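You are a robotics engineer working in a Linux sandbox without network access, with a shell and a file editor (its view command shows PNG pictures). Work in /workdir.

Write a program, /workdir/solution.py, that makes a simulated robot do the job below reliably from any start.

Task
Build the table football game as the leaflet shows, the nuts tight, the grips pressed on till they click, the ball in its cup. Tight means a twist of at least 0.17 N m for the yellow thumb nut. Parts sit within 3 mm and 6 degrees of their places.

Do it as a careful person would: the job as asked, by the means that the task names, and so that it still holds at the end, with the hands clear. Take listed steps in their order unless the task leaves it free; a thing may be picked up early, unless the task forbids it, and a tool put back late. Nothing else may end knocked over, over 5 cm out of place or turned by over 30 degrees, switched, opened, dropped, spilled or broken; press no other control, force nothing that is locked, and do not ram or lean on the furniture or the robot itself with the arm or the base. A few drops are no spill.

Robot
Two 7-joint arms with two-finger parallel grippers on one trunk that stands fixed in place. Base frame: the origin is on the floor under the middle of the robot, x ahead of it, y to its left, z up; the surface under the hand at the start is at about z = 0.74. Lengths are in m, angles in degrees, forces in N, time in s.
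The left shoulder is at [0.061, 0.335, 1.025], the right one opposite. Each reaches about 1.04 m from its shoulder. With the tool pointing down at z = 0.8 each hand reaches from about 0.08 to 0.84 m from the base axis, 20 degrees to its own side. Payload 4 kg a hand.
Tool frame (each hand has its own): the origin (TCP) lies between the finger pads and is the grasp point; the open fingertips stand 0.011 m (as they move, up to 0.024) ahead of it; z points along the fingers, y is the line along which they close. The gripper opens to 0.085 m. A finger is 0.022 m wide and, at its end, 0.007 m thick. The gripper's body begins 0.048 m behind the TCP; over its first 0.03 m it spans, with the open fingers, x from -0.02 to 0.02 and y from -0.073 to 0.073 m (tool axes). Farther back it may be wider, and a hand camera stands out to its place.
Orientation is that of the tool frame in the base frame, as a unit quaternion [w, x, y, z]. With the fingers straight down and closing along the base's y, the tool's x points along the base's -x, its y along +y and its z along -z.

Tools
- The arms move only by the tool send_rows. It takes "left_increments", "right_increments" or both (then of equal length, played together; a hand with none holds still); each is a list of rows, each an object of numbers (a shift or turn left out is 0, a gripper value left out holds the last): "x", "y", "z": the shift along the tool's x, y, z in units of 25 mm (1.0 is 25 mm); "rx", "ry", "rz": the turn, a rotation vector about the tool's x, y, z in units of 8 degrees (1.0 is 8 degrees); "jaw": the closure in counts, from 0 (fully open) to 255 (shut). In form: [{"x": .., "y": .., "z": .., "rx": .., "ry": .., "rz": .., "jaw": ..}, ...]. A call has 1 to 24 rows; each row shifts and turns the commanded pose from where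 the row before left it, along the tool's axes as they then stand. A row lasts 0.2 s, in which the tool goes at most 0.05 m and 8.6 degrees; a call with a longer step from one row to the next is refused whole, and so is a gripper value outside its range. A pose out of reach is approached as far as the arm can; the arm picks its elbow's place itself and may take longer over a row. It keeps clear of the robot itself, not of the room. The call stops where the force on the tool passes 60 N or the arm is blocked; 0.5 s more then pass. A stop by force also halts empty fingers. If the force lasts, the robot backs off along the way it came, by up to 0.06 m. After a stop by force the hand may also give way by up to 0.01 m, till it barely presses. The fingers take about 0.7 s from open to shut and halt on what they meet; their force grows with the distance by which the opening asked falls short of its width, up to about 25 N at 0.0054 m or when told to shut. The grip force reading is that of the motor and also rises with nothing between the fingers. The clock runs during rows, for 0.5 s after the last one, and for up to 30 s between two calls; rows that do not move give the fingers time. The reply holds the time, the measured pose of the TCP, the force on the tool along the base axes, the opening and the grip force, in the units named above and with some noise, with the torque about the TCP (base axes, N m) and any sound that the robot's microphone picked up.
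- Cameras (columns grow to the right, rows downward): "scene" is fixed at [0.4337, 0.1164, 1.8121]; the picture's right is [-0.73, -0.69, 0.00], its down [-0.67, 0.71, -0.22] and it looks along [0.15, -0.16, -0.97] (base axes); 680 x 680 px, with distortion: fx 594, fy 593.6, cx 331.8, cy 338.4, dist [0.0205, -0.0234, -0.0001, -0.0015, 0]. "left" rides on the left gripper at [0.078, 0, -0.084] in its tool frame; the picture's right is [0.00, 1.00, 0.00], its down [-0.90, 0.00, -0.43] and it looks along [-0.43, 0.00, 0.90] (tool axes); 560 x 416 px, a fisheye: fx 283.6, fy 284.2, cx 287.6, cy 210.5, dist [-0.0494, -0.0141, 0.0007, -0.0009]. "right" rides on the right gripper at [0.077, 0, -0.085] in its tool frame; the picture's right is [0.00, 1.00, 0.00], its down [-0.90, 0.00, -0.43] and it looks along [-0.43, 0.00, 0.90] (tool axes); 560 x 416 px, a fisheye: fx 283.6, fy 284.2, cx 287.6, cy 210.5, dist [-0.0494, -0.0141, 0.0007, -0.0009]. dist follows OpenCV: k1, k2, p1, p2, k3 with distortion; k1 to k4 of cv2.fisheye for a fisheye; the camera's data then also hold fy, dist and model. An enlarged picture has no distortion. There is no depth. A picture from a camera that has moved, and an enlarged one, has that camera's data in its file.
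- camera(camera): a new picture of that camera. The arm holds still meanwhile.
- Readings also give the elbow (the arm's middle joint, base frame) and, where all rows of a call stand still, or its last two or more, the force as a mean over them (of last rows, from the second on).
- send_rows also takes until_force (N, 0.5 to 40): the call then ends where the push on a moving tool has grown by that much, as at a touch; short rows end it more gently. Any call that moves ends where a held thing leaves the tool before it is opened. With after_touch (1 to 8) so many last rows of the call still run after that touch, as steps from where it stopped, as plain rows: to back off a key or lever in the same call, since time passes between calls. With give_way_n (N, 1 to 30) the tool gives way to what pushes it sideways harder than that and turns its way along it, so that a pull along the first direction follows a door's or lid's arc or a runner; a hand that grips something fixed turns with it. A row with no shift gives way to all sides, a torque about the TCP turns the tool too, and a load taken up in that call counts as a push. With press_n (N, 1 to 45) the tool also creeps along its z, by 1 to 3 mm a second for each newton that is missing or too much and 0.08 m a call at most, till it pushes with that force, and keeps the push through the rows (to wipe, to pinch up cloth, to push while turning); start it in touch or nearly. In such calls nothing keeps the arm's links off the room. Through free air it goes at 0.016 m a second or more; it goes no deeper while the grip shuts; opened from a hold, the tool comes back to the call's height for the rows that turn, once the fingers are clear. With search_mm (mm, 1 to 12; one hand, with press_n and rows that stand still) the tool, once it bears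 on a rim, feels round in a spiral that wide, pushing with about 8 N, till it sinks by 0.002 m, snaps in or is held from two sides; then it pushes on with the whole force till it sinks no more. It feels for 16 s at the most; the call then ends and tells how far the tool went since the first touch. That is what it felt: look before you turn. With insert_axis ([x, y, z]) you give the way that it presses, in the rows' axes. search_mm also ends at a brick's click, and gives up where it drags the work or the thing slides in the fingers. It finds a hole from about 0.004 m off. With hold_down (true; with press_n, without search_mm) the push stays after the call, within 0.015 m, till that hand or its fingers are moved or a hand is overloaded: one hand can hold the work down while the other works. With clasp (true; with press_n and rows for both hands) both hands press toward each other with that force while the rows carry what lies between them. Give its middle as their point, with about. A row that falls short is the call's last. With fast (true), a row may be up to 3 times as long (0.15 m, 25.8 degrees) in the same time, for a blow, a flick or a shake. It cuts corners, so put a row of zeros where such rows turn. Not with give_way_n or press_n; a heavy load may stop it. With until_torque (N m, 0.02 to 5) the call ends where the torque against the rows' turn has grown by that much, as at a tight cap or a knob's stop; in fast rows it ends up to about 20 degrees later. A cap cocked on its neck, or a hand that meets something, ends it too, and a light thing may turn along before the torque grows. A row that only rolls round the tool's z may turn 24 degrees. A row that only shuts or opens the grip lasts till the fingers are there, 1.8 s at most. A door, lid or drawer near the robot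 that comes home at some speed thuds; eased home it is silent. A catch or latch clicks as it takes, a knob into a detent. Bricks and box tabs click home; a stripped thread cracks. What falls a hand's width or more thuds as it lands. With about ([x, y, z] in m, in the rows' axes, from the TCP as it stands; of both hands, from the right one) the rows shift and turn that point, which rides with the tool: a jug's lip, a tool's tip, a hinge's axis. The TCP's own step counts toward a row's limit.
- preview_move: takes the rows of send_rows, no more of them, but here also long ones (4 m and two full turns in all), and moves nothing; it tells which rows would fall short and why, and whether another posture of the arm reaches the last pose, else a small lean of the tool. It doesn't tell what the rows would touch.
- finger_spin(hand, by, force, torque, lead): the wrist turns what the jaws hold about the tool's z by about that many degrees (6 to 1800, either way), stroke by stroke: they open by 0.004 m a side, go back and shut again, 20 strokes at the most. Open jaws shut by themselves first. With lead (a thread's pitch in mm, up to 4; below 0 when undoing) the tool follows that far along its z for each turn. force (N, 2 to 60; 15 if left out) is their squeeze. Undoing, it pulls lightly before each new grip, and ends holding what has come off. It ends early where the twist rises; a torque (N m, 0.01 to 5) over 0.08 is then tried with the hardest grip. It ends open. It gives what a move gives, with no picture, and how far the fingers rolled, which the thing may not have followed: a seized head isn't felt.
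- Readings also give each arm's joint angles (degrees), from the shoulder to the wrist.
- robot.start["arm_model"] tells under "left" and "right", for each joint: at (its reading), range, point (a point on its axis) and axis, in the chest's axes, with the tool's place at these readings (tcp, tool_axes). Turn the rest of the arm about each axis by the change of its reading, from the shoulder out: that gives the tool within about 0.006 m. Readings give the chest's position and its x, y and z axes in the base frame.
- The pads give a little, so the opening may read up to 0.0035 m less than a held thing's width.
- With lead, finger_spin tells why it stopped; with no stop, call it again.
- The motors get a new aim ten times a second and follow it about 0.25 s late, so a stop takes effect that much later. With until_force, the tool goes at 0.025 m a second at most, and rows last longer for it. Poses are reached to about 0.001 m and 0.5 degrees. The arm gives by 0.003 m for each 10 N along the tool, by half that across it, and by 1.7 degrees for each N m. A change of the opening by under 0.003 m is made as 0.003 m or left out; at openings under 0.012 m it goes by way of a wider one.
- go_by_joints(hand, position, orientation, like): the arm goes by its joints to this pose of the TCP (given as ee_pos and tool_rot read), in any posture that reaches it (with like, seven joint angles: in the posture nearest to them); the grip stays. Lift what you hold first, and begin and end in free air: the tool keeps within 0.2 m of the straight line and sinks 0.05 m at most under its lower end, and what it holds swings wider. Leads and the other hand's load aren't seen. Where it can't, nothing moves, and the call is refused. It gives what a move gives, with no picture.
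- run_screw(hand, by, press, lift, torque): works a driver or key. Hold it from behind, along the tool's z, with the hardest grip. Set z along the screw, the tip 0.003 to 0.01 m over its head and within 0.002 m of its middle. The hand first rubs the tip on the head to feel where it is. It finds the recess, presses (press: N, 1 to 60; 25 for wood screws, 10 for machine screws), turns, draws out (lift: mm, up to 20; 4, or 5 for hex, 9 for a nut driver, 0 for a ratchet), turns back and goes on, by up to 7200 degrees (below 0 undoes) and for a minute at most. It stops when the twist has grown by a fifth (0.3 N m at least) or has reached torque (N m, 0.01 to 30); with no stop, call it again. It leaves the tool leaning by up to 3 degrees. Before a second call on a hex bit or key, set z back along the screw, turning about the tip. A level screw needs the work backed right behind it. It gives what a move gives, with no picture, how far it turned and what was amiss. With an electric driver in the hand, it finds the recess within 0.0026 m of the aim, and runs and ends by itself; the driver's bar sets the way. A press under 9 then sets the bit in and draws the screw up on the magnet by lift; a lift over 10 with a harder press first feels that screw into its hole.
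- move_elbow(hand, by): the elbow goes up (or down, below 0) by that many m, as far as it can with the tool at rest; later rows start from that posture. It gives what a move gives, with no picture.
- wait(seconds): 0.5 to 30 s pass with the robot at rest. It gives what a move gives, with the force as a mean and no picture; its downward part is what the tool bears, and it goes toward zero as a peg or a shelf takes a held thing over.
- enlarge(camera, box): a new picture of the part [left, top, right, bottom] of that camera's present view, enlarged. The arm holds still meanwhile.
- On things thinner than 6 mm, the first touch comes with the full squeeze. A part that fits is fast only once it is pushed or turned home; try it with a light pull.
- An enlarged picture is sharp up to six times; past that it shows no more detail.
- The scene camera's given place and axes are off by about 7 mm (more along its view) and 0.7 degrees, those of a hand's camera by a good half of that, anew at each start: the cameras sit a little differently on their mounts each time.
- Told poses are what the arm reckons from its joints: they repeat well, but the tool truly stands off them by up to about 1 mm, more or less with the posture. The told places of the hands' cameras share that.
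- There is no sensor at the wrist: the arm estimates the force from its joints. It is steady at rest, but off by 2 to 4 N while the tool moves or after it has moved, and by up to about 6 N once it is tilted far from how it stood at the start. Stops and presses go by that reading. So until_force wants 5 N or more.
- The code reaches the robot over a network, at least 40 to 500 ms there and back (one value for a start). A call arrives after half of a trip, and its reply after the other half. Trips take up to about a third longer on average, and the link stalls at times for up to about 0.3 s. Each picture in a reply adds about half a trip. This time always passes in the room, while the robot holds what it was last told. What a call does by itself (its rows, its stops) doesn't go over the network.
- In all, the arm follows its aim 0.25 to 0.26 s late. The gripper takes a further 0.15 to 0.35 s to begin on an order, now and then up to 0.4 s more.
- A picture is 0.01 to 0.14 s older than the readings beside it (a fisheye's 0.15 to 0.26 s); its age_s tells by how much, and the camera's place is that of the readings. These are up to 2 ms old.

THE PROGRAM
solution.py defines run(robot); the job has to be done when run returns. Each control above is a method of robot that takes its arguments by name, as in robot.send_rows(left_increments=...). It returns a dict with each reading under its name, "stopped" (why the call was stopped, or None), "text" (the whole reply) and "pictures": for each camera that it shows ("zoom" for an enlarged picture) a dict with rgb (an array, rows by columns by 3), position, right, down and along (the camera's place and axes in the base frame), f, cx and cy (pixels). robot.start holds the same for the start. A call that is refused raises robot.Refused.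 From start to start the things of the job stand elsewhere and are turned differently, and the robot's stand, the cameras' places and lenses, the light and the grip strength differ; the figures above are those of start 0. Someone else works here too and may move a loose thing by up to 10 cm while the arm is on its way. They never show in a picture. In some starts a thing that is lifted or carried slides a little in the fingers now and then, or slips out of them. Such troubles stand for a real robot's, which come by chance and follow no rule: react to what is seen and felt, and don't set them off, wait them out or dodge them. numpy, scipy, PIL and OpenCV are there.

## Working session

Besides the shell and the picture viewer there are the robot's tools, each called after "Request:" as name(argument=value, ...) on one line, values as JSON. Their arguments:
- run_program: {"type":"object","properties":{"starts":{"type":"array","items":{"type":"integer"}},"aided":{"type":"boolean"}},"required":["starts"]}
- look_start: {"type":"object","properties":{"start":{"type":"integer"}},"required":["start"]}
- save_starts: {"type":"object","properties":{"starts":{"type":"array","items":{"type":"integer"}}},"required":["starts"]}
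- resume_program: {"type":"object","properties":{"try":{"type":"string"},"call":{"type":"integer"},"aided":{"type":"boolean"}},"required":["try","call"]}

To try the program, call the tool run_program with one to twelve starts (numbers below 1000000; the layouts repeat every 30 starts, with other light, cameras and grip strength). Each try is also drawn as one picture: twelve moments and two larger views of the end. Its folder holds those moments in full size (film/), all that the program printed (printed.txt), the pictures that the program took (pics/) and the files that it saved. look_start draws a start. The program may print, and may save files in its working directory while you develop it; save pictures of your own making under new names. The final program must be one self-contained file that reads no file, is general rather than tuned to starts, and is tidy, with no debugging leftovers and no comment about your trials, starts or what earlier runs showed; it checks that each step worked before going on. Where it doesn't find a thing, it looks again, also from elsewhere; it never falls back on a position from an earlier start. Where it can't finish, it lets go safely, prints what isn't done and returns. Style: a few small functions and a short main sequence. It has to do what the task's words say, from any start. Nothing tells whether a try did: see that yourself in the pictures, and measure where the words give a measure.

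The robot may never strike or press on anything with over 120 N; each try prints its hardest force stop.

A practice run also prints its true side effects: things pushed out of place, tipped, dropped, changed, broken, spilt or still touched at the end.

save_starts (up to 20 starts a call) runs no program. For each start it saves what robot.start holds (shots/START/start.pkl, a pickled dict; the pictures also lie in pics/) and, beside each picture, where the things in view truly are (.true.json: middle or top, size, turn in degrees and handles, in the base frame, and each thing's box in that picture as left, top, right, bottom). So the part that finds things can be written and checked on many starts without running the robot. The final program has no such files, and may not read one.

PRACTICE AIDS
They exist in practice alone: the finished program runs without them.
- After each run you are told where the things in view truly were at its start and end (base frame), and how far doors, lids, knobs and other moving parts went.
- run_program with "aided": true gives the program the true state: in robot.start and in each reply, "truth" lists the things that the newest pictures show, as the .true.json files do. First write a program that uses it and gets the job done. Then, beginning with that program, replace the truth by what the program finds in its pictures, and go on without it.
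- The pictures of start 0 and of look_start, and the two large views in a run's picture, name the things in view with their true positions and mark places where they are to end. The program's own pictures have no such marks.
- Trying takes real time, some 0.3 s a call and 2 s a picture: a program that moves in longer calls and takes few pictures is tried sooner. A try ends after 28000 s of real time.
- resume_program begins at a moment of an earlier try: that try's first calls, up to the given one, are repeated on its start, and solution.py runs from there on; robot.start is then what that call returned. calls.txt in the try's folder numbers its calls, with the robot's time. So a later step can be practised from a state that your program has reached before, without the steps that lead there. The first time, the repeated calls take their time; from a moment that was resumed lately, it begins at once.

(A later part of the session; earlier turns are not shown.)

Request:
run_program(starts=[150,151,152,153,154,155,156,157,158,159,160,161])

```text
start 150: the program ran to its end; ended at 2315 s after 786 calls; force stops 0; side effects: none; picture: runs/035_start150/film.png
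truly, at the start (base frame, m): football cabinet middle [0.683, -0.043, 0.784], turned -88.0 degrees; red defence rod middle [0.663, 0.234, 0.783], turned -90.0 degrees; blue attack rod middle [0.686, 0.194, 0.783], turned 90.0 degrees; red attack rod middle [0.663, 0.326, 0.783], turned -90.0 degrees; blue defence rod middle [0.686, 0.286, 0.783], turned 90.0 degrees; red goal middle [0.89, -0.215, 0.766], turned 156.0 degrees; red score bar middle [0.501, -0.505, 0.757], turned -135.0 degrees; top rail middle [0.464, -0.017, 0.746], turned 95.0 degrees; blue goal middle [0.548, -0.305, 0.766], turned 161.0 degrees; blue score bar middle [0.464, -0.246, 0.757], turned -31.0 degrees; top rail middle [0.533, -0.057, 0.746], turned -92.0 degrees; small ball middle [0.573, 0.26, 0.795], turned -90.0 degrees; red rod grip middle [0.788, -0.298, 0.749], turned -80.0 degrees; blue rod grip middle [0.712, -0.348, 0.749], turned 60.0 degrees; red rod grip middle [0.622, -0.45, 0.749], turned -70.0 degrees; blue rod grip middle [0.529, -0.41, 0.749], turned 81.0 degrees
truly, at the end (base frame, m): football cabinet middle [0.496, -0.06, 0.784], turned -91.0 degrees; red defence rod middle [0.5, 0.039, 0.786], turned -90.0 degrees; blue attack rod middle [0.523, -0.028, 0.786], turned 89.0 degrees; red attack rod middle [0.497, -0.093, 0.786], turned -91.0 degrees; blue defence rod middle [0.521, -0.159, 0.786], turned 89.0 degrees; red goal middle [0.513, 0.097, 0.778], turned 89.0 degrees; red score bar middle [0.513, 0.086, 0.821], turned -91.0 degrees; top rail middle [0.426, -0.06, 0.81], turned 89.0 degrees; blue goal middle [0.509, -0.217, 0.778], turned -91.0 degrees; blue score bar middle [0.509, -0.207, 0.821], turned -91.0 degrees; top rail middle [0.598, -0.062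, 0.81], turned -91.0 degrees; small ball middle [0.404, -0.058, 0.795], turned -91.0 degrees; red rod grip middle [0.371, -0.091, 0.798], turned -91.0 degrees; blue rod grip middle [0.647, -0.161, 0.798], turned 89.0 degrees; red rod grip middle [0.374, 0.04, 0.798], turned -91.0 degrees; blue rod grip middle [0.65, -0.03, 0.798], turned 89.0 degrees
blue goal: the blue goal slipped out of the fingers

start 151: the program ran to its end; ended at 2281 s after 834 calls; force stops 0; side effects: none; picture: runs/035_start151/film.png
truly, at the start (base frame, m): football cabinet middle [0.728, 0.076, 0.784], turned -100.0 degrees; red defence rod middle [0.663, 0.334, 0.783], turned -90.0 degrees; blue attack rod middle [0.686, 0.294, 0.783], turned 90.0 degrees; red attack rod middle [0.663, 0.426, 0.783], turned -90.0 degrees; blue defence rod middle [0.686, 0.386, 0.783], turned 90.0 degrees; red goal middle [0.901, -0.2, 0.766], turned -154.0 degrees; red score bar middle [0.516, -0.206, 0.757], turned 28.0 degrees; top rail middle [0.467, 0.06, 0.746], turned -90.0 degrees; blue goal middle [0.642, -0.462, 0.766], turned -104.0 degrees; blue score bar middle [0.555, -0.065, 0.757], turned -178.0 degrees; top rail middle [0.431, 0.071, 0.746], turned -91.0 degrees; small ball middle [0.573, 0.36, 0.795], turned -90.0 degrees; red rod grip middle [0.787, -0.248, 0.749], turned -99.0 degrees; blue rod grip middle [0.684, -0.26, 0.749], turned 109.0 degrees; red rod grip middle [0.674, -0.342, 0.749], turned -81.0 degrees; blue rod grip middle [0.527, -0.332, 0.749], turned 74.0 degrees
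truly, at the end (base frame, m): football cabinet middle [0.497, -0.054, 0.784], turned -91.0 degrees; red defence rod middle [0.502, 0.045, 0.786], turned -91.0 degrees; blue attack rod middle [0.526, -0.021, 0.786], turned 90.0 degrees; red attack rod middle [0.499, -0.087, 0.786], turned -91.0 degrees; blue defence rod middle [0.524, -0.153, 0.786], turned 90.0 degrees; red goal middle [0.514, 0.103, 0.778], turned 89.0 degrees; red score bar middle [0.514, 0.092, 0.821], turned -91.0 degrees; top rail middle [0.426, -0.053, 0.81], turned -91.0 degrees; blue goal middle [0.51, -0.212, 0.778], turned -91.0 degrees; blue score bar middle [0.51, -0.2, 0.821], turned 89.0 degrees; top rail middle [0.598, -0.055, 0.81], turned -91.0 degrees; small ball middle [0.405, -0.054, 0.795], turned -90.0 degrees; red rod grip middle [0.372, -0.086, 0.798], turned -91.0 degrees; blue rod grip middle [0.65, -0.154, 0.798], turned 90.0 degrees; red rod grip middle [0.375, 0.046, 0.798], turned -91.0 degrees; blue rod grip middle [0.652, -0.022, 0.798], turned 90.0 degrees

start 152: the program ran to its end; ended at 2421 s after 757 calls; force stops 0; side effects: none; picture: runs/035_start152/film.png
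truly, at the start (base frame, m): football cabinet middle [0.694, 0.065, 0.784], turned -87.0 degrees; red defence rod middle [0.663, 0.334, 0.783], turned -90.0 degrees; blue attack rod middle [0.686, 0.294, 0.783], turned 90.0 degrees; red attack rod middle [0.663, 0.426, 0.783], turned -90.0 degrees; blue defence rod middle [0.686, 0.386, 0.783], turned 90.0 degrees; red goal middle [0.724, -0.374, 0.766], turned 37.0 degrees; red score bar middle [0.476, -0.192, 0.757], turned 175.0 degrees; top rail middle [0.464, 0.062, 0.746], turned -90.0 degrees; blue goal middle [0.575, -0.392, 0.766], turned -127.0 degrees; blue score bar middle [0.552, -0.202, 0.757], turned -25.0 degrees; top rail middle [0.526, 0.084, 0.746], turned -98.0 degrees; small ball middle [0.573, 0.36, 0.795], turned -90.0 degrees; red rod grip middle [0.721, -0.295, 0.749], turned -90.0 degrees; blue rod grip middle [0.65, -0.187, 0.749], turned 91.0 degrees; red rod grip middle [0.598, -0.302, 0.749], turned -104.0 degrees; blue rod grip middle [0.496, -0.305, 0.749], turned 121.0 degrees
truly, at the end (base frame, m): football cabinet middle [0.497, -0.056, 0.784], turned -91.0 degrees; red defence rod middle [0.502, 0.043, 0.786], turned -90.0 degrees; blue attack rod middle [0.525, -0.023, 0.786], turned 89.0 degrees; red attack rod middle [0.501, -0.089, 0.786], turned -90.0 degrees; blue defence rod middle [0.524, -0.153, 0.786], turned 89.0 degrees; red goal middle [0.514, 0.101, 0.778], turned 89.0 degrees; red score bar middle [0.514, 0.09, 0.821], turned 89.0 degrees; top rail middle [0.426, -0.055, 0.81], turned -91.0 degrees; blue goal middle [0.51, -0.214, 0.778], turned -90.0 degrees; blue score bar middle [0.511, -0.202, 0.821], turned -91.0 degrees; top rail middle [0.598,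 -0.058, 0.81], turned 89.0 degrees; small ball middle [0.405, -0.055, 0.795], turned -90.0 degrees; red rod grip middle [0.374, -0.089, 0.798], turned -90.0 degrees; blue rod grip middle [0.651, -0.156, 0.798], turned 89.0 degrees; red rod grip middle [0.375, 0.044, 0.798], turned -90.0 degrees; blue rod grip middle [0.651, -0.025, 0.798], turned 89.0 degrees

start 153: the program ran to its end; ended at 2411 s after 861 calls; force stops 0; side effects: none; picture: runs/035_start153/film.png
truly, at the start (base frame, m): football cabinet middle [0.683, 0.045, 0.784], turned -92.0 degrees; red defence rod middle [0.664, 0.334, 0.783], turned -90.0 degrees; blue attack rod middle [0.686, 0.294, 0.783], turned 90.0 degrees; red attack rod middle [0.664, 0.426, 0.783], turned -90.0 degrees; blue defence rod middle [0.686, 0.386, 0.783], turned 90.0 degrees; red goal middle [0.696, -0.204, 0.766], turned 0.0 degrees; red score bar middle [0.498, -0.176, 0.757], turned -7.0 degrees; top rail middle [0.465, 0.091, 0.746], turned -89.0 degrees; blue goal middle [0.662, -0.405, 0.766], turned -134.0 degrees; blue score bar middle [0.54, -0.19, 0.757], turned 0.0 degrees; top rail middle [0.516, 0.133, 0.746], turned -83.0 degrees; small ball middle [0.573, 0.36, 0.795], turned -90.0 degrees; red rod grip middle [0.762, -0.257, 0.749], turned -62.0 degrees; blue rod grip middle [0.629, -0.325, 0.749], turned 108.0 degrees; red rod grip middle [0.549, -0.334, 0.749], turned -91.0 degrees; blue rod grip middle [0.479, -0.33, 0.749], turned 120.0 degrees
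truly, at the end (base frame, m): football cabinet middle [0.497, -0.057, 0.784], turned -91.0 degrees; red defence rod middle [0.499, 0.042, 0.786], turned -91.0 degrees; blue attack rod middle [0.524, -0.024, 0.786], turned 89.0 degrees; red attack rod middle [0.498, -0.089, 0.786], turned -91.0 degrees; blue defence rod middle [0.523, -0.156, 0.786], turned 89.0 degrees; red goal middle [0.513, 0.1, 0.778], turned 89.0 degrees; red score bar middle [0.514, 0.089, 0.821], turned -91.0 degrees; top rail middle [0.426, -0.056, 0.81], turned -91.0 degrees; blue goal middle [0.509, -0.214, 0.778], turned -91.0 degrees; blue score bar middle [0.509, -0.202, 0.821], turned -91.0 degrees; top rail middle [0.597, -0.058, 0.81], turned -91.0 degrees; small ball middle [0.404, -0.056, 0.795], turned -90.0 degrees; red rod grip middle [0.371, -0.087, 0.798], turned -91.0 degrees; blue rod grip middle [0.65, -0.158, 0.798], turned 89.0 degrees; red rod grip middle [0.373, 0.044, 0.798], turned -91.0 degrees; blue rod grip middle [0.651, -0.027, 0.798], turned 89.0 degrees
red goal: the red score bar slipped out of the fingers
red score bar: the red score bar has slid in the fingers

start 154: the program ran to its end; ended at 1842 s after 741 calls; force stops 0; side effects: none; picture: runs/035_start154/film.png
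truly, at the start (base frame, m): football cabinet middle [0.658, 0.185, 0.784], turned -89.0 degrees; red defence rod middle [0.663, 0.434, 0.783], turned -90.0 degrees; blue attack rod middle [0.686, 0.394, 0.783], turned 90.0 degrees; red attack rod middle [0.663, 0.526, 0.783], turned -90.0 degrees; blue defence rod middle [0.686, 0.486, 0.783], turned 90.0 degrees; red goal middle [0.814, -0.206, 0.766], turned -88.0 degrees; red score bar middle [0.481, -0.282, 0.757], turned -74.0 degrees; top rail middle [0.458, 0.177, 0.746], turned 91.0 degrees; blue goal middle [0.644, -0.399, 0.766], turned 15.0 degrees; blue score bar middle [0.632, -0.11, 0.757], turned 30.0 degrees; top rail middle [0.502, 0.188, 0.746], turned -93.0 degrees; small ball middle [0.573, 0.46, 0.795], turned -90.0 degrees; red rod grip middle [0.764, -0.072, 0.749], turned -99.0 degrees; blue rod grip middle [0.661, -0.204, 0.749], turned 113.0 degrees; red rod grip middle [0.588, -0.214, 0.749], turned -76.0 degrees; blue rod grip middle [0.514, -0.195, 0.749], turned 65.0 degrees
truly, at the end (base frame, m): football cabinet middle [0.497, -0.055, 0.784], turned -91.0 degrees; red defence rod middle [0.503, 0.043, 0.786], turned -91.0 degrees; blue attack rod middle [0.524, -0.023, 0.786], turned 89.0 degrees; red attack rod middle [0.5, -0.089, 0.786], turned -91.0 degrees; blue defence rod middle [0.523, -0.154, 0.786], turned 89.0 degrees; red goal middle [0.514, 0.101, 0.778], turned 89.0 degrees; red score bar middle [0.498, -0.317, 0.757], turned -74.0 degrees; top rail middle [0.426, -0.055, 0.81], turned -91.0 degrees; blue goal middle [0.509, -0.213, 0.778], turned -91.0 degrees; blue score bar middle [0.718, -0.296, 0.757], turned -150.0 degrees; top rail middle [0.598, -0.056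, 0.81], turned -91.0 degrees; small ball middle [0.573, 0.46, 0.795], turned -90.0 degrees; red rod grip middle [0.546, -0.372, 0.749], turned -100.0 degrees; blue rod grip middle [0.567, -0.443, 0.749], turned 69.0 degrees; red rod grip middle [0.469, -0.421, 0.749], turned -76.0 degrees; blue rod grip middle [0.513, -0.49, 0.75], turned 65.0 degrees
thumb nut: the thumb nut slipped out of the fingers
thumb nut: the thumb nut isn't found
thumb nut: the thumb nut isn't found
thumb nut: the thumb nut isn't found
thumb nut: the thumb nut isn't found
thumb nut: the thumb nut isn't found
thumb nut: the thumb nut isn't found
thumb nut: the thumb nut isn't found

start 155: the program ran to its end; ended at 1215 s after 421 calls; force stops 0; side effects: tf rail1 is still touched; picture: runs/035_start155/film.png
truly, at the start (base frame, m): football cabinet middle [0.71, 0.066, 0.784], turned -89.0 degrees; red defence rod middle [0.663, 0.334, 0.783], turned -90.0 degrees; blue attack rod middle [0.686, 0.294, 0.783], turned 90.0 degrees; red attack rod middle [0.663, 0.426, 0.783], turned -90.0 degrees; blue defence rod middle [0.686, 0.386, 0.783], turned 90.0 degrees; red goal middle [0.651, -0.177, 0.766], turned 123.0 degrees; red score bar middle [0.551, -0.468, 0.757], turned -74.0 degrees; top rail middle [0.479, 0.033, 0.746], turned -90.0 degrees; blue goal middle [0.84, -0.167, 0.766], turned 92.0 degrees; blue score bar middle [0.585, -0.248, 0.757], turned 86.0 degrees; top rail middle [0.561, 0.063, 0.746], turned -89.0 degrees; small ball middle [0.573, 0.36, 0.795], turned -90.0 degrees; red rod grip middle [0.797, -0.232, 0.749], turned -75.0 degrees; blue rod grip middle [0.742, -0.296, 0.749], turned 112.0 degrees; red rod grip middle [0.671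, -0.31, 0.749], turned -69.0 degrees; blue rod grip middle [0.464, -0.314, 0.749], turned 62.0 degrees
truly, at the end (base frame, m): 
red goal: the fingers missed the top rail
red goal: something is in the way of the top rail
red goal: something is in the way of the top rail
red goal: no way is found to move the top rail
red goal: no way is found to move the top rail
red goal: something is in the way of the top rail
red goal: something is in the way of the top rail
red goal: something is in the way of the top rail

start 156: the program ran to its end; ended at 2288 s after 775 calls; force stops 0; side effects: none; picture: runs/035_start156/film.png
truly, at the start (base frame, m): football cabinet middle [0.741, 0.033, 0.784], turned -94.0 degrees; red defence rod middle [0.713, 0.334, 0.783], turned -90.0 degrees; blue attack rod middle [0.736, 0.294, 0.783], turned 90.0 degrees; red attack rod middle [0.713, 0.426, 0.783], turned -90.0 degrees; blue defence rod middle [0.736, 0.386, 0.783], turned 90.0 degrees; red goal middle [0.651, -0.214, 0.766], turned 101.0 degrees; red score bar middle [0.567, -0.205, 0.757], turned -4.0 degrees; top rail middle [0.503, 0.027, 0.746], turned -92.0 degrees; blue goal middle [0.669, -0.463, 0.766], turned -161.0 degrees; blue score bar middle [0.544, -0.442, 0.757], turned 52.0 degrees; top rail middle [0.595, 0.107, 0.746], turned -88.0 degrees; small ball middle [0.623, 0.36, 0.795], turned -90.0 degrees; red rod grip middle [0.764, -0.314, 0.749], turned -89.0 degrees; blue rod grip middle [0.76, -0.237, 0.749], turned 57.0 degrees; red rod grip middle [0.688, -0.295, 0.749], turned -77.0 degrees; blue rod grip middle [0.588, -0.322, 0.749], turned 109.0 degrees
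truly, at the end (base frame, m): football cabinet middle [0.532, -0.058, 0.784], turned -91.0 degrees; red defence rod middle [0.536, 0.041, 0.786], turned -91.0 degrees; blue attack rod middle [0.558, -0.025, 0.786], turned 90.0 degrees; red attack rod middle [0.534, -0.092, 0.786], turned -90.0 degrees; blue defence rod middle [0.558, -0.158, 0.786], turned 90.0 degrees; red goal middle [0.548, 0.099, 0.778], turned 89.0 degrees; red score bar middle [0.548, 0.088, 0.821], turned -91.0 degrees; top rail middle [0.632, -0.059, 0.81], turned -91.0 degrees; blue goal middle [0.546, -0.215, 0.778], turned -91.0 degrees; blue score bar middle [0.545, -0.204, 0.821], turned 89.0 degrees; top rail middle [0.46, -0.058, 0.81], turned -90.0 degrees; small ball middle [0.439, -0.057, 0.795], turned -90.0 degrees; red rod grip middle [0.408, -0.091, 0.798], turned -90.0 degrees; blue rod grip middle [0.684, -0.158, 0.798], turned 90.0 degrees; red rod grip middle [0.41, 0.042, 0.798], turned -91.0 degrees; blue rod grip middle [0.685, -0.026, 0.798], turned 90.0 degrees

start 157: the program ran to its end; ended at 2206 s after 750 calls; force stops 0; side effects: none; picture: runs/035_start157/film.png
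truly, at the start (base frame, m): football cabinet middle [0.723, 0.069, 0.784], turned -100.0 degrees; red defence rod middle [0.663, 0.334, 0.783], turned -90.0 degrees; blue attack rod middle [0.686, 0.294, 0.783], turned 90.0 degrees; red attack rod middle [0.663, 0.426, 0.783], turned -90.0 degrees; blue defence rod middle [0.686, 0.386, 0.783], turned 90.0 degrees; red goal middle [0.718, -0.386, 0.766], turned -46.0 degrees; red score bar middle [0.495, -0.196, 0.757], turned 6.0 degrees; top rail middle [0.466, 0.062, 0.746], turned 87.0 degrees; blue goal middle [0.587, -0.461, 0.766], turned 24.0 degrees; blue score bar middle [0.535, -0.143, 0.757], turned 4.0 degrees; top rail middle [0.528, 0.113, 0.746], turned -93.0 degrees; small ball middle [0.573, 0.36, 0.795], turned -90.0 degrees; red rod grip middle [0.788, -0.286, 0.749], turned -109.0 degrees; blue rod grip middle [0.658, -0.289, 0.749], turned 71.0 degrees; red rod grip middle [0.565, -0.304, 0.749], turned -104.0 degrees; blue rod grip middle [0.469, -0.305, 0.749], turned 81.0 degrees
truly, at the end (base frame, m): football cabinet middle [0.497, -0.055, 0.784], turned -91.0 degrees; red defence rod middle [0.502, 0.044, 0.786], turned -91.0 degrees; blue attack rod middle [0.525, -0.023, 0.786], turned 89.0 degrees; red attack rod middle [0.501, -0.087, 0.786], turned -91.0 degrees; blue defence rod middle [0.523, -0.153, 0.786], turned 89.0 degrees; red goal middle [0.513, 0.102, 0.778], turned 89.0 degrees; red score bar middle [0.487, -0.529, 0.757], turned -129.0 degrees; top rail middle [0.426, -0.054, 0.81], turned 89.0 degrees; blue goal middle [0.51, -0.213, 0.778], turned -91.0 degrees; blue score bar middle [0.487, -0.457, 0.757], turned -130.0 degrees; top rail middle [0.598,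 -0.056, 0.81], turned 90.0 degrees; small ball middle [0.573, 0.36, 0.795], turned -90.0 degrees; red rod grip middle [0.788, -0.286, 0.749], turned -109.0 degrees; blue rod grip middle [0.658, -0.289, 0.749], turned 71.0 degrees; red rod grip middle [0.565, -0.304, 0.749], turned -104.0 degrees; blue rod grip middle [0.469, -0.305, 0.749], turned 81.0 degrees
thumb nut: the thumb nut slipped out of the fingers
thumb nut: something is in the way of the thumb nut
thumb nut: the thumb nut slipped out of the fingers
thumb nut: the thumb nut isn't found
thumb nut: the thumb nut isn't found
thumb nut: the thumb nut isn't found
thumb nut: the thumb nut isn't found
thumb nut: the thumb nut isn't found

start 158: the program ran to its end; ended at 2577 s after 864 calls; force stops 0; side effects: none; picture: runs/035_start158/film.png
truly, at the start (base frame, m): football cabinet middle [0.715, 0.151, 0.784], turned -68.0 degrees; red defence rod middle [0.663, 0.434, 0.783], turned -90.0 degrees; blue attack rod middle [0.686, 0.394, 0.783], turned 90.0 degrees; red attack rod middle [0.663, 0.526, 0.783], turned -90.0 degrees; blue defence rod middle [0.686, 0.486, 0.783], turned 90.0 degrees; red goal middle [0.593, -0.119, 0.766], turned 159.0 degrees; red score bar middle [0.651, -0.407, 0.757], turned 31.0 degrees; top rail middle [0.462, 0.202, 0.746], turned 89.0 degrees; blue goal middle [0.848, -0.181, 0.766], turned 149.0 degrees; blue score bar middle [0.819, -0.309, 0.757], turned 71.0 degrees; top rail middle [0.517, 0.179, 0.746], turned -91.0 degrees; small ball middle [0.573, 0.46, 0.795], turned -90.0 degrees; red rod grip middle [0.726, -0.111, 0.749], turned -127.0 degrees; blue rod grip middle [0.733, -0.192, 0.749], turned 103.0 degrees; red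 rod grip middle [0.474, -0.142, 0.749], turned -118.0 degrees; blue rod grip middle [0.545, -0.22, 0.749], turned 119.0 degrees
truly, at the end (base frame, m): football cabinet middle [0.496, -0.054, 0.784], turned -89.0 degrees; red defence rod middle [0.497, 0.044, 0.786], turned -89.0 degrees; blue attack rod middle [0.521, -0.021, 0.786], turned 91.0 degrees; red attack rod middle [0.498, -0.088, 0.786], turned -89.0 degrees; blue defence rod middle [0.524, -0.153, 0.786], turned 91.0 degrees; red goal middle [0.509, 0.103, 0.778], turned 91.0 degrees; red score bar middle [0.509, 0.092, 0.821], turned -89.0 degrees; top rail middle [0.425, -0.056, 0.81], turned 91.0 degrees; blue goal middle [0.513, -0.211, 0.778], turned -89.0 degrees; blue score bar middle [0.513, -0.2, 0.821], turned 91.0 degrees; top rail middle [0.597, -0.053, 0.81], turned -89.0 degrees; small ball middle [0.404, -0.055, 0.795], turned -88.0 degrees; red rod grip middle [0.371, -0.089, 0.798], turned -89.0 degrees; blue rod grip middle [0.65, -0.151, 0.798], turned 91.0 degrees; red rod grip middle [0.371, 0.043, 0.798], turned -89.0 degrees; blue rod grip middle [0.648, -0.019, 0.798], turned 91.0 degrees
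red score bar: the red score bar slipped out of the fingers

start 159: the program ran to its end; ended at 2336 s after 796 calls; force stops 0; side effects: none; picture: runs/035_start159/film.png
truly, at the start (base frame, m): football cabinet middle [0.718, 0.027, 0.784], turned 83.0 degrees; red defence rod middle [0.663, 0.284, 0.783], turned -90.0 degrees; blue attack rod middle [0.686, 0.244, 0.783], turned 90.0 degrees; red attack rod middle [0.663, 0.376, 0.783], turned -90.0 degrees; blue defence rod middle [0.686, 0.336, 0.783], turned 90.0 degrees; red goal middle [0.568, -0.246, 0.766], turned 99.0 degrees; red score bar middle [0.477, -0.23, 0.757], turned -22.0 degrees; top rail middle [0.452, 0.021, 0.746], turned 88.0 degrees; blue goal middle [0.772, -0.241, 0.766], turned 163.0 degrees; blue score bar middle [0.505, -0.491, 0.757], turned 99.0 degrees; top rail middle [0.508, 0.0, 0.746], turned -89.0 degrees; small ball middle [0.573, 0.31, 0.795], turned -90.0 degrees; red rod grip middle [0.716, -0.347, 0.749], turned -97.0 degrees; blue rod grip middle [0.664, -0.247, 0.749], turned 83.0 degrees; red rod grip middle [0.629, -0.34, 0.749], turned -64.0 degrees; blue rod grip middle [0.477, -0.327, 0.749], turned 72.0 degrees
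truly, at the end (base frame, m): football cabinet middle [0.526, -0.059, 0.784], turned 89.0 degrees; red defence rod middle [0.523, -0.157, 0.786], turned 89.0 degrees; blue attack rod middle [0.499, -0.092, 0.786], turned -91.0 degrees; red attack rod middle [0.524, -0.027, 0.786], turned 90.0 degrees; blue defence rod middle [0.5, 0.04, 0.786], turned -91.0 degrees; red goal middle [0.508, -0.216, 0.778], turned -91.0 degrees; red score bar middle [0.509, -0.205, 0.821], turned -91.0 degrees; top rail middle [0.425, -0.058, 0.81], turned 89.0 degrees; blue goal middle [0.513, 0.098, 0.778], turned 89.0 degrees; blue score bar middle [0.513, 0.087, 0.821], turned 89.0 degrees; top rail middle [0.597, -0.061, 0.81], turned -91.0 degrees; small ball middle [0.62, -0.06, 0.795], turned -92.0 degrees; red rod grip middle [0.649, -0.159, 0.798], turned 89.0 degrees; blue rod grip middle [0.373, 0.042, 0.798], turned -91.0 degrees; red rod grip middle [0.651, -0.027, 0.798], turned 90.0 degrees; blue rod grip middle [0.373, -0.09, 0.798], turned -91.0 degrees
red goal: the fingers missed the red goal

start 160: the program ran to its end; ended at 2233 s after 747 calls; force stops 0; side effects: none; picture: runs/035_start160/film.png
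truly, at the start (base frame, m): football cabinet middle [0.679, -0.041, 0.784], turned -91.0 degrees; red defence rod middle [0.663, 0.234, 0.783], turned -90.0 degrees; blue attack rod middle [0.686, 0.194, 0.783], turned 90.0 degrees; red attack rod middle [0.663, 0.326, 0.783], turned -90.0 degrees; blue defence rod middle [0.686, 0.286, 0.783], turned 90.0 degrees; red goal middle [0.611, -0.31, 0.766], turned 68.0 degrees; red score bar middle [0.553, -0.569, 0.757], turned 69.0 degrees; top rail middle [0.449, -0.042, 0.746], turned -87.0 degrees; blue goal middle [0.776, -0.311, 0.766], turned -158.0 degrees; blue score bar middle [0.488, -0.273, 0.757], turned 0.0 degrees; top rail middle [0.511, -0.047, 0.746], turned -87.0 degrees; small ball middle [0.573, 0.26, 0.795], turned -90.0 degrees; red rod grip middle [0.759, -0.404, 0.749], turned -101.0 degrees; blue rod grip middle [0.651, -0.389, 0.749], turned 92.0 degrees; red rod grip middle [0.592, -0.448, 0.749], turned -107.0 degrees; blue rod grip middle [0.55, -0.384, 0.749], turned 80.0 degrees
truly, at the end (base frame, m): football cabinet middle [0.5, -0.057, 0.784], turned -91.0 degrees; red defence rod middle [0.505, 0.041, 0.786], turned -91.0 degrees; blue attack rod middle [0.528, -0.025, 0.786], turned 89.0 degrees; red attack rod middle [0.502, -0.091, 0.786], turned -91.0 degrees; blue defence rod middle [0.524, -0.157, 0.786], turned 89.0 degrees; red goal middle [0.519, 0.1, 0.778], turned 88.0 degrees; red score bar middle [0.518, 0.088, 0.821], turned 89.0 degrees; top rail middle [0.429, -0.056, 0.81], turned -91.0 degrees; blue goal middle [0.511, -0.215, 0.778], turned -92.0 degrees; blue score bar middle [0.511, -0.204, 0.821], turned -91.0 degrees; top rail middle [0.601, -0.059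, 0.81], turned -92.0 degrees; small ball middle [0.407, -0.056, 0.795], turned -91.0 degrees; red rod grip middle [0.376, -0.088, 0.798], turned -91.0 degrees; blue rod grip middle [0.65, -0.16, 0.798], turned 89.0 degrees; red rod grip middle [0.378, 0.044, 0.798], turned -91.0 degrees; blue rod grip middle [0.655, -0.029, 0.798], turned 89.0 degrees
blue goal: the fingers missed the blue goal

start 161: the program ran to its end; ended at 2416 s after 844 calls; force stops 0; side effects: none; picture: runs/035_start161/film.png
truly, at the start (base frame, m): football cabinet middle [0.706, 0.058, 0.784], turned -92.0 degrees; red defence rod middle [0.663, 0.334, 0.783], turned -90.0 degrees; blue attack rod middle [0.686, 0.294, 0.783], turned 90.0 degrees; red attack rod middle [0.663, 0.426, 0.783], turned -90.0 degrees; blue defence rod middle [0.686, 0.386, 0.783], turned 90.0 degrees; red goal middle [0.561, -0.234, 0.766], turned 111.0 degrees; red score bar middle [0.796, -0.167, 0.757], turned -84.0 degrees; top rail middle [0.47, 0.149, 0.746], turned 90.0 degrees; blue goal middle [0.876, -0.351, 0.766], turned -85.0 degrees; blue score bar middle [0.46, -0.1, 0.757], turned 172.0 degrees; top rail middle [0.521, 0.013, 0.746], turned -96.0 degrees; small ball middle [0.573, 0.36, 0.795], turned -90.0 degrees; red rod grip middle [0.711, -0.32, 0.749], turned -72.0 degrees; blue rod grip middle [0.661, -0.183, 0.749], turned 117.0 degrees; red rod grip middle [0.459, -0.211, 0.749], turned -81.0 degrees; blue rod grip middle [0.589, -0.331, 0.749], turned 81.0 degrees
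truly, at the end (base frame, m): football cabinet middle [0.497, -0.056, 0.784], turned -91.0 degrees; red defence rod middle [0.499, 0.043, 0.786], turned -91.0 degrees; blue attack rod middle [0.524, -0.023, 0.786], turned 89.0 degrees; red attack rod middle [0.498, -0.089, 0.786], turned -91.0 degrees; blue defence rod middle [0.521, -0.155, 0.786], turned 89.0 degrees; red goal middle [0.514, 0.102, 0.778], turned 89.0 degrees; red score bar middle [0.514, 0.091, 0.821], turned -91.0 degrees; top rail middle [0.598, -0.058, 0.81], turned 89.0 degrees; blue goal middle [0.51, -0.213, 0.778], turned -91.0 degrees; blue score bar middle [0.509, -0.201, 0.821], turned 89.0 degrees; top rail middle [0.426, -0.055, 0.81], turned -91.0 degrees; small ball middle [0.405, -0.054, 0.795], turned -91.0 degrees; red rod grip middle [0.371, -0.086, 0.798], turned -91.0 degrees; blue rod grip middle [0.65, -0.025, 0.798], turned 89.0 degrees; red rod grip middle [0.373, 0.045, 0.798], turned -91.0 degrees; blue rod grip middle [0.648, -0.156, 0.798], turned 89.0 degrees
red goal: the fingers missed the top rail
```

```bash
cd /workdir/runs; for d in 035_start*; do echo == $d; grep -E "TROUBLE|STOPPED|DONE" $d/log.txt | grep -v "held thing left" | cut -c1-130; done
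```

```text
== 035_start150
#220 t524 TROUBLE the blue goal slipped out of the fingers
#786 t2315 DONE
== 035_start151
#834 t2281 DONE
== 035_start152
#757 t2421 DONE
== 035_start153
#68 t184 TROUBLE the red score bar slipped out of the fingers
#745 t2199 TROUBLE the red score bar has slid in the fingers
#861 t2411 DONE
== 035_start154
#518 t1232 TROUBLE the thumb nut slipped out of the fingers
#548 t1286 TROUBLE the thumb nut isn't found
#585 t1406 TROUBLE the thumb nut isn't found
#619 t1505 TROUBLE the thumb nut isn't found
#648 t1566 TROUBLE the thumb nut isn't found
#674 t1639 TROUBLE the thumb nut isn't found
#702 t1715 TROUBLE the thumb nut isn't found
#741 t1842 TROUBLE the thumb nut isn't found
== 035_start155
#95 t277 TROUBLE the fingers missed the top rail
#140 t411 TROUBLE something is in the way of the top rail
#209 t616 TROUBLE something is in the way of the top rail
#257 t755 TROUBLE no way is found to move the top rail
#286 t839 TROUBLE no way is found to move the top rail
#329 t965 TROUBLE something is in the way of the top rail
#375 t1091 TROUBLE something is in the way of the top rail
#421 t1215 TROUBLE something is in the way of the top rail
== 035_start156
#775 t2288 DONE
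== 035_start157
#545 t1708 TROUBLE the thumb nut slipped out of the fingers
#593 t1826 TROUBLE something is in the way of the thumb nut
#596 t1834 TROUBLE the thumb nut slipped out of the fingers
#626 t1885 TROUBLE the thumb nut isn't found
#656 t1961 TROUBLE the thumb nut isn't found
#682 t2031 TROUBLE the thumb nut isn't found
#721 t2147 TROUBLE the thumb nut isn't found
#750 t2206 TROUBLE the thumb nut isn't found
== 035_start158
#728 t2266 TROUBLE the red score bar slipped out of the fingers
#864 t2577 DONE
== 035_start159
#204 t501 TROUBLE the fingers missed the red goal
#796 t2336 DONE
== 035_start160
#191 t452 TROUBLE the fingers missed the blue goal
#747 t2233 DONE
== 035_start161
#124 t319 TROUBLE the fingers missed the top rail
#844 t2416 DONE
```

```bash
cd /workdir/runs; awk -F'[# ]' '$2>=505 && $2<=620' 035_start154/log.txt | grep -v review | cut -c1-260; echo; awk -F'[# ]' '$2>=535 && $2<=660' 035_start157/log.txt | grep -v review | cut -c1-260
```

```text
#505 t1200 spin r [423.1 -184.5 844.4 y-86.3 s0.6] off [0. 0. 0.] F [-0.3  0.8 -0.8] T [0.01, 0.12, -0.26] o 0.036 0 J [ 43  29  31 115 -23  42 -85] the twist at the wrist rose to the torque asked for fingers rolled: 476.0 strokes: 5
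#505 t1200 rolled 2176 the twist at the wrist rose to the torque asked for
#507 t1203 STATE 8
#507 t1203 route thumb nut right 7.442 24 [825.0 -39.5 766.7 y30.0 s30.0] [641.6 -300.9 766.7 y30.0 s30.0] False
#512 t1220 inspect thumb nut 0.4176 0 [833.3 -35.5 740.0 y-150.0] (0.0008173,4.305e-06)
#515 t1227 grasp thumb nut 0.0248 24
#517 t1230 hold thumb nut 0.6716 0.8583 0.8752 [-0.4   0.45  0.  ] [ 0.13  0.33 -1.51] 1.751  [ 0.87 -0.13 -0.  ]
#518 t1232 STOPPED stopped in row 7 (right hand): the held thing left the tool; the commanded pose is now the measured one
#518 t1232 SOUND heard: thud
#518 t1232 TROUBLE the thumb nut slipped out of the fingers
#548 t1286 locate thumb nut (0,None) tilted (0,None) (0,None)
#548 t1286 locate thumb nut (0.1263,[454.1 20.9 830.0 y30.0]) (0.1263,[454.1 20.9 830.0 y-150.0]) (0.08255,[457.0 -67.9 827.9 y-89.2 s90.0]) tilted (0.1409,[461.3 15.6 825.6 y7.3 s32.7]) (0.132,[456.4 27.5 831.9 y23.2 s46.0])
#548 t1286 TROUBLE the thumb nut isn't found
#576 t1361 locate thumb nut (0,None) tilted (0,None) (0,None)
#576 t1361 locate thumb nut (0.1196,[445.9 23.2 816.0 y29.9]) (0.1196,[445.9 23.2 816.0 y-150.1]) (0.1042,[446.2 59.2 816.0 y30.3]) tilted (0.1503,[441.4 38.3 803.0 y4.8 s49.8]) (0.1484,[441.6 37.9 804.4 y-5.8 s48.2])
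#585 t1406 locate thumb nut (0.06016,[451.0 72.2 763.9 y179.7 s90.0]) (0.0557,[436.0 69.5 763.9 y177.6 s90.0]) (0.05163,[455.6 75.2 813.9 y-179.9 s90.0]) tilted (0.09179,[435.7 71.1 764.9 y175.4 s85.5]) (0.07766,[451.6 68.6 770.2 y166.7 s81.1])
#585 t1406 TROUBLE the thumb nut isn't found
#612 t1464 locate thumb nut (0,None) tilted (0,None) (0,None)
#612 t1464 locate thumb nut (0.1161,[457.1 -72.7 827.9 y88.9 s90.0]) (0.1112,[451.4 17.2 830.0 y45.4]) (0.1112,[451.4 17.2 830.0 y-134.6]) tilted (0.1588,[452.5 24.8 827.0 y37.5 s31.4]) (0.1513,[453.3 27.2 819.1 y53.3 s38.3])
#619 t1505 locate thumb nut (0.06948,[434.3 70.2 763.9 y-0.2 s90.0]) (0.05784,[453.1 75.2 813.9 y177.6 s90.0]) (0.05496,[441.2 73.9 752.0 y59.9]) tilted (0.1034,[435.9 75.5 764.5 y155.4 s85.8]) (0.08806,[436.5 70.9 765.8 y4.3 s80.1])
#619 t1505 TROUBLE the thumb nut isn't found

#535 t1691 inspect thumb nut 0.2613 0 [573.1 -371.1 740.0 y-165.1] (0.001322,2.617e-05)
#537 t1694 inspect thumb nut 0.3392 0 [573.2 -371.0 740.0 y-165.1] (0.001261,2.887e-05)
#542 t1704 grasp thumb nut 0.0249 24
#544 t1707 hold thumb nut 0.02844 0.07867 0.02844 [1.64 0.31 0.  ] [0. 0. 0.] 3.521e-18  [ 0.27  1.05 -0.  ]
#545 t1708 STOPPED stopped in row 1 (right hand): the held thing left the tool; the commanded pose is now the measured one
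#545 t1708 TROUBLE the thumb nut slipped out of the fingers
#582 t1770 locate thumb nut (0.6689,[599.6 -422.5 754.0 y15.5]) (0.6689,[599.6 -422.5 754.0 y-164.5]) (0.6285,[599.6 -422.6 740.0 y15.5]) tilted (0.7118,[599.4 -423.6 755.4 y13.8 s7.2]) (0.7118,[599.4 -423.6 755.4 y-166.2 s7.2])
#582 t1770 route thumb nut right 20.1 24 [596.9 -412.8 766.7 y105.5 s30.0] [594.7 -403.0 761.9 y-74.5 s60.0] False
#585 t1804 inspect thumb nut 0.5933 0 [600.0 -424.6 754.0 y-74.5] (0.002165,1.613e-05)
#588 t1811 grasp thumb nut 0.0249 24
#590 t1814 hold thumb nut 0.6115 0.6872 0.8647 [-0.47 -0.08 -0.  ] [ 1.6   0.17 -2.43] -2.511  [ 0.27  1.05 -0.  ]
#593 t1826 set down r [594.8 -404.0 765.7 y-74.0 s61.9] off [0. 0. 0.] F [ 0.8  1.5 -2.7] T [-0.32, 0.04, -0.09] o 0.0249 24.8 J [  34   66   20   94   59   53 -149] stopped in row 3 (right hand): the force on the tool changed by as much as was asked; the comm
#593 t1826 TROUBLE something is in the way of the thumb nut
#596 t1834 STOPPED stopped in row 19 (right hand): the held thing left the tool; the commanded pose is now the measured one
#596 t1834 SOUND heard: thud
#596 t1834 TROUBLE the thumb nut slipped out of the fingers
#626 t1885 locate thumb nut (0,None) tilted (0,None) (0,None)
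#626 t1885 locate thumb nut (0.1039,[452.3 17.9 830.0 y44.9]) (0.1039,[452.3 17.9 830.0 y-135.1]) (0.05365,[450.3 -43.3 830.0 y45.4]) tilted (0.1346,[462.7 15.5 839.4 y69.9 s43.1]) (0.1256,[448.1 21.2 829.3 y59.2 s26.6])
#626 t1885 TROUBLE the thumb nut isn't found
#656 t1961 locate thumb nut (0,None) tilted (0,None) (0,None)
#656 t1961 locate thumb nut (0.06393,[449.2 58.7 802.0 y59.8]) (0.06393,[449.2 58.7 802.0 y-120.2]) (0.05946,[448.0 59.9 816.0 y0.1]) tilted (0.09919,[442.5 59.9 815.2 y30.9 s15.8]) (0.0925,[442.5 59.7 815.5 y-3.4 s14.4])
#656 t1961 TROUBLE the thumb nut isn't found
```

```bash
cd /workdir/runs; awk -F'[# ]' '$2>=80 && $2<=260' 035_start155/log.txt | grep -v review | cut -c1-260
```

```text
#82 t243 grasp thumb nut 0.0243 24
#84 t246 hold thumb nut 0.7836 0.9328 0.9359 [0.27 0.48 0.  ] [-0.11  0.49 -0.59] 2.202  [-1.49  0.08  0.  ]
#86 t254 set down r [542.0 -334.3 768.3 y15.2 s0.4] off [0. 0. 0.] F [-0.8 -1.8  1.7] T [0.16, 0.07, 0.05] o 0.0243 36.1 J [-11  45 -16  99  19  38  -1] stopped in row 3 (right hand): the force on the tool changed by as much as was asked; the commanded pose no
#88 t258 route top rail left 0.07379 14 [564.6 124.1 766.3 y-90.3] [524.0 286.0 766.3 y0.0] True
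#92 t269 inspect top rail 0.4641 0 [560.8 62.1 746.0 y90.4] (0.003956,0.7271)
#95 t277 grasp top rail 0 14
#95 t277 TROUBLE the fingers missed the top rail
#119 t323 locate rack (0,None) tilted (0,None)
#126 t355 locate top rail (0.2501,[532.4 -15.1 746.0 y92.2]) (0.2186,[531.7 -14.4 747.0 y92.2 s90.0]) (0.06585,[537.7 -200.1 746.0 y89.9]) tilted (0.5055,[534.3 -14.8 746.6 y92.1 s25.0]) (0.5017,[534.3 -14.6 746.6 y92.2 s27.1])
#126 t355 route top rail left 0.05625 14 [482.4 93.7 766.3 y-90.5] [524.0 286.0 766.3 y0.0] True
#126 t355 route top rail left 0.05625 14 [482.4 93.7 766.3 y-90.5] [524.0 286.0 766.3 y0.0] True
#131 t388 inspect top rail 0.1927 0 [481.2 32.2 746.0 y-89.3] (0.001731,1.111)
#133 t391 inspect top rail 0.4431 0 [479.0 32.8 746.0 y-90.3] (0.003072,0.1876)
#136 t400 grasp top rail 0.0141 14
#138 t403 hold top rail 0.8647 0.9976 0.9968 [ 0.   -0.31 -0.  ] [ 0.   -0.31 -0.69] -0.5288  [0. 0. 0.]
#140 t411 set down l [524.1 285.4 800.0 y-0.3 s0.8] off [0. 0. 0.] F [ 0.5 -1.3  1.5] T [0.1, 0.09, 0.28] o 0.0141 35.7 J [  8  39   3 102  -3  38  -2] stopped in row 2 (left hand): the force on the tool changed by as much as was asked; the commanded pose now 
#140 t411 TROUBLE something is in the way of the top rail
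#144 t423 set down l [478.9 91.5 793.2 y-89.7 s0.7] off [0. 0. 0.] F [-1.   0.5  0.2] T [0.07, -0.1, 0.17] o 0.0141 35.5 J [ 18  43 -18  97  17  43  46] stopped in row 3 (left hand): the force on the tool changed by as much as was asked; the commanded pose now
#165 t461 locate rack (0,None) tilted (0,None)
#174 t495 locate top rail (0.3283,[503.6 30.9 746.0 y91.8]) (0.3114,[503.0 31.2 747.0 y91.8 s90.0]) (0.09914,[652.8 49.5 808.0 y90.7]) tilted (0.5078,[504.9 31.6 742.8 y91.8 s35.9]) (0.5065,[505.2 31.5 742.8 y91.9 s34.9])
#174 t495 slide top rail [28.  0.  0.] 0.09052 right [531.3 -14.8 779.2 y45.0]
#182 t540 pressed r [531.5 -15.3 775.6 y45.0 s0.1] off [ 0.1 -0.3  0.2] F [-1.  -0.6  0.3] T [0.04, -0.07, -0.01] o 0 28.8 J [ 24  53 -17  79  17  51  -1] None
#183 t542 pressed r [531.6 -15.1 775.6 y45.0 s0.1] off [ 0.2 -0.1  2.2] F [-1.9 -1.   3.4] T [-0.01, -0.06, -0.01] o 0 25.6 J [ 25  53 -17  79  17  51  -1] None
#184 t544 slid r [559.3 -14.1 775.6 y45.0 s0.1] off [-0.1  0.5  1.1] F [-2.1  1.4  1.2] T [-0.26, -0.08, 0.03] o 0 26 J [ 24  55 -17  73  17  55   2] None
#195 t569 locate top rail (0.4961,[560.7 -13.7 746.0 y94.1]) (0.4302,[560.1 -13.7 747.0 y94.1 s90.0]) (0.09967,[411.8 -273.1 747.0 y90.1 s90.0]) tilted (0.5439,[561.6 -13.5 746.3 y94.1 s25.4]) (0.5435,[561.5 -13.0 746.2 y94.1 s26.1])
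#195 t569 slid to [534.3 -14.8 746.6 y92.1 s25.0] [560.7 -13.7 746.0 y94.1]
#195 t569 route top rail left 2.63 14 [565.0 -73.5 766.3 y-85.9] [644.0 286.0 766.3 y0.0] True
#199 t591 inspect top rail 0.5172 0 [559.0 -14.4 746.0 y94.0] (0.001856,0.06533)
#204 t603 grasp top rail 0.0141 14
#206 t606 hold top rail 0.9835 0.9999 0.9996 [-0.18 -0.02  0.  ] [-0.08 -0.    0.15] -0.1993  [ 0.   -0.15 -0.  ]
#208 t614 SHORT l [646.2 282.8 838.7 y-0.2 s0.4] off [0. 0. 0.] F [-1.1 -3.3 17.7] T [-0.01, 0.54, 0.14] o 0.0141 35.6 J [ -6  50 -20  71  18  61 -16] None
#209 t616 set down l [646.3 281.9 838.6 y-0.1 s0.4] off [0. 0. 0.] F [0.3 0.5 1.6] T [0.0, 0.26, 0.13] o 0.0141 35.5 J [ -6  50 -20  71  18  61 -16] stopped in row 1 (left hand): the force on the tool changed by as much as was asked; the commanded pose now lie
#209 t616 TROUBLE something is in the way of the top rail
#213 t629 set down l [563.1 -74.1 767.0 y-86.2 s0.2] off [0. 0. 0.] F [-0.1  1.1  0.6] T [-0.14, 0.06, 0.23] o 0.0141 35.7 J [ 26  66 -35  56  35  66  29] stopped in row 3 (left hand): the force on the tool changed by as much as was asked; the commanded pose n
#234 t669 locate rack (0,None) tilted (0,None)
#240 t694 locate top rail (0.532,[560.8 -14.0 746.0 y93.8]) (0.499,[560.5 -14.1 747.0 y93.8 s90.0]) (0.1008,[653.8 53.4 808.0 y90.8]) tilted (0.5504,[561.2 -13.6 743.9 y93.8 s52.9]) (0.5486,[561.2 -13.7 743.9 y93.8 s54.7])
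#240 t694 slide top rail [-16.97  16.97   0.  ] 0.06133 left [507.0 29.5 776.1 y-45.0]
#244 t728 pressed l [508.3 29.9 775.9 y-44.9 s0.3] off [0. 0. 0.] F [ 0.1 -0.3  0.8] T [0.18, -0.06, 0.34] o 0 29.1 J [ 21  51 -22  85  22  48  -6] stopped in row 2 (left hand): the force on the tool changed by as much as was asked; the commanded pose now lies
#245 t730 pressed l [508.2 29.7 775.9 y-44.8 s0.1] off [-0.1 -0.2  2. ] F [0.7 0.6 3.5] T [0.22, -0.06, 0.36] o 0 25.8 J [ 21  51 -22  85  22  48  -6] None
#246 t732 slid l [491.1 45.0 776.0 y-45.0 s0.2] off [-0.1 -0.9  1. ] F [ 2.  -0.8  2.6] T [0.02, 0.26, -0.05] o 0 26.1 J [ 20  49 -22  91  23  45  -6] None
#257 t755 locate top rail (0.4258,[486.4 46.4 746.0 y90.2]) (0.3734,[486.0 46.6 747.0 y90.3 s90.0]) (0.08859,[652.7 44.3 808.0 y90.7]) tilted (0.5369,[487.1 46.6 744.0 y90.2 s61.0]) (0.5366,[487.1 46.6 743.8 y90.3 s60.4])
#257 t755 slid to [504.9 31.6 742.8 y91.8 s35.9] [487.1 46.6 744.0 y90.2 s61.0]
#257 t755 TROUBLE no way is found to move the top rail
```

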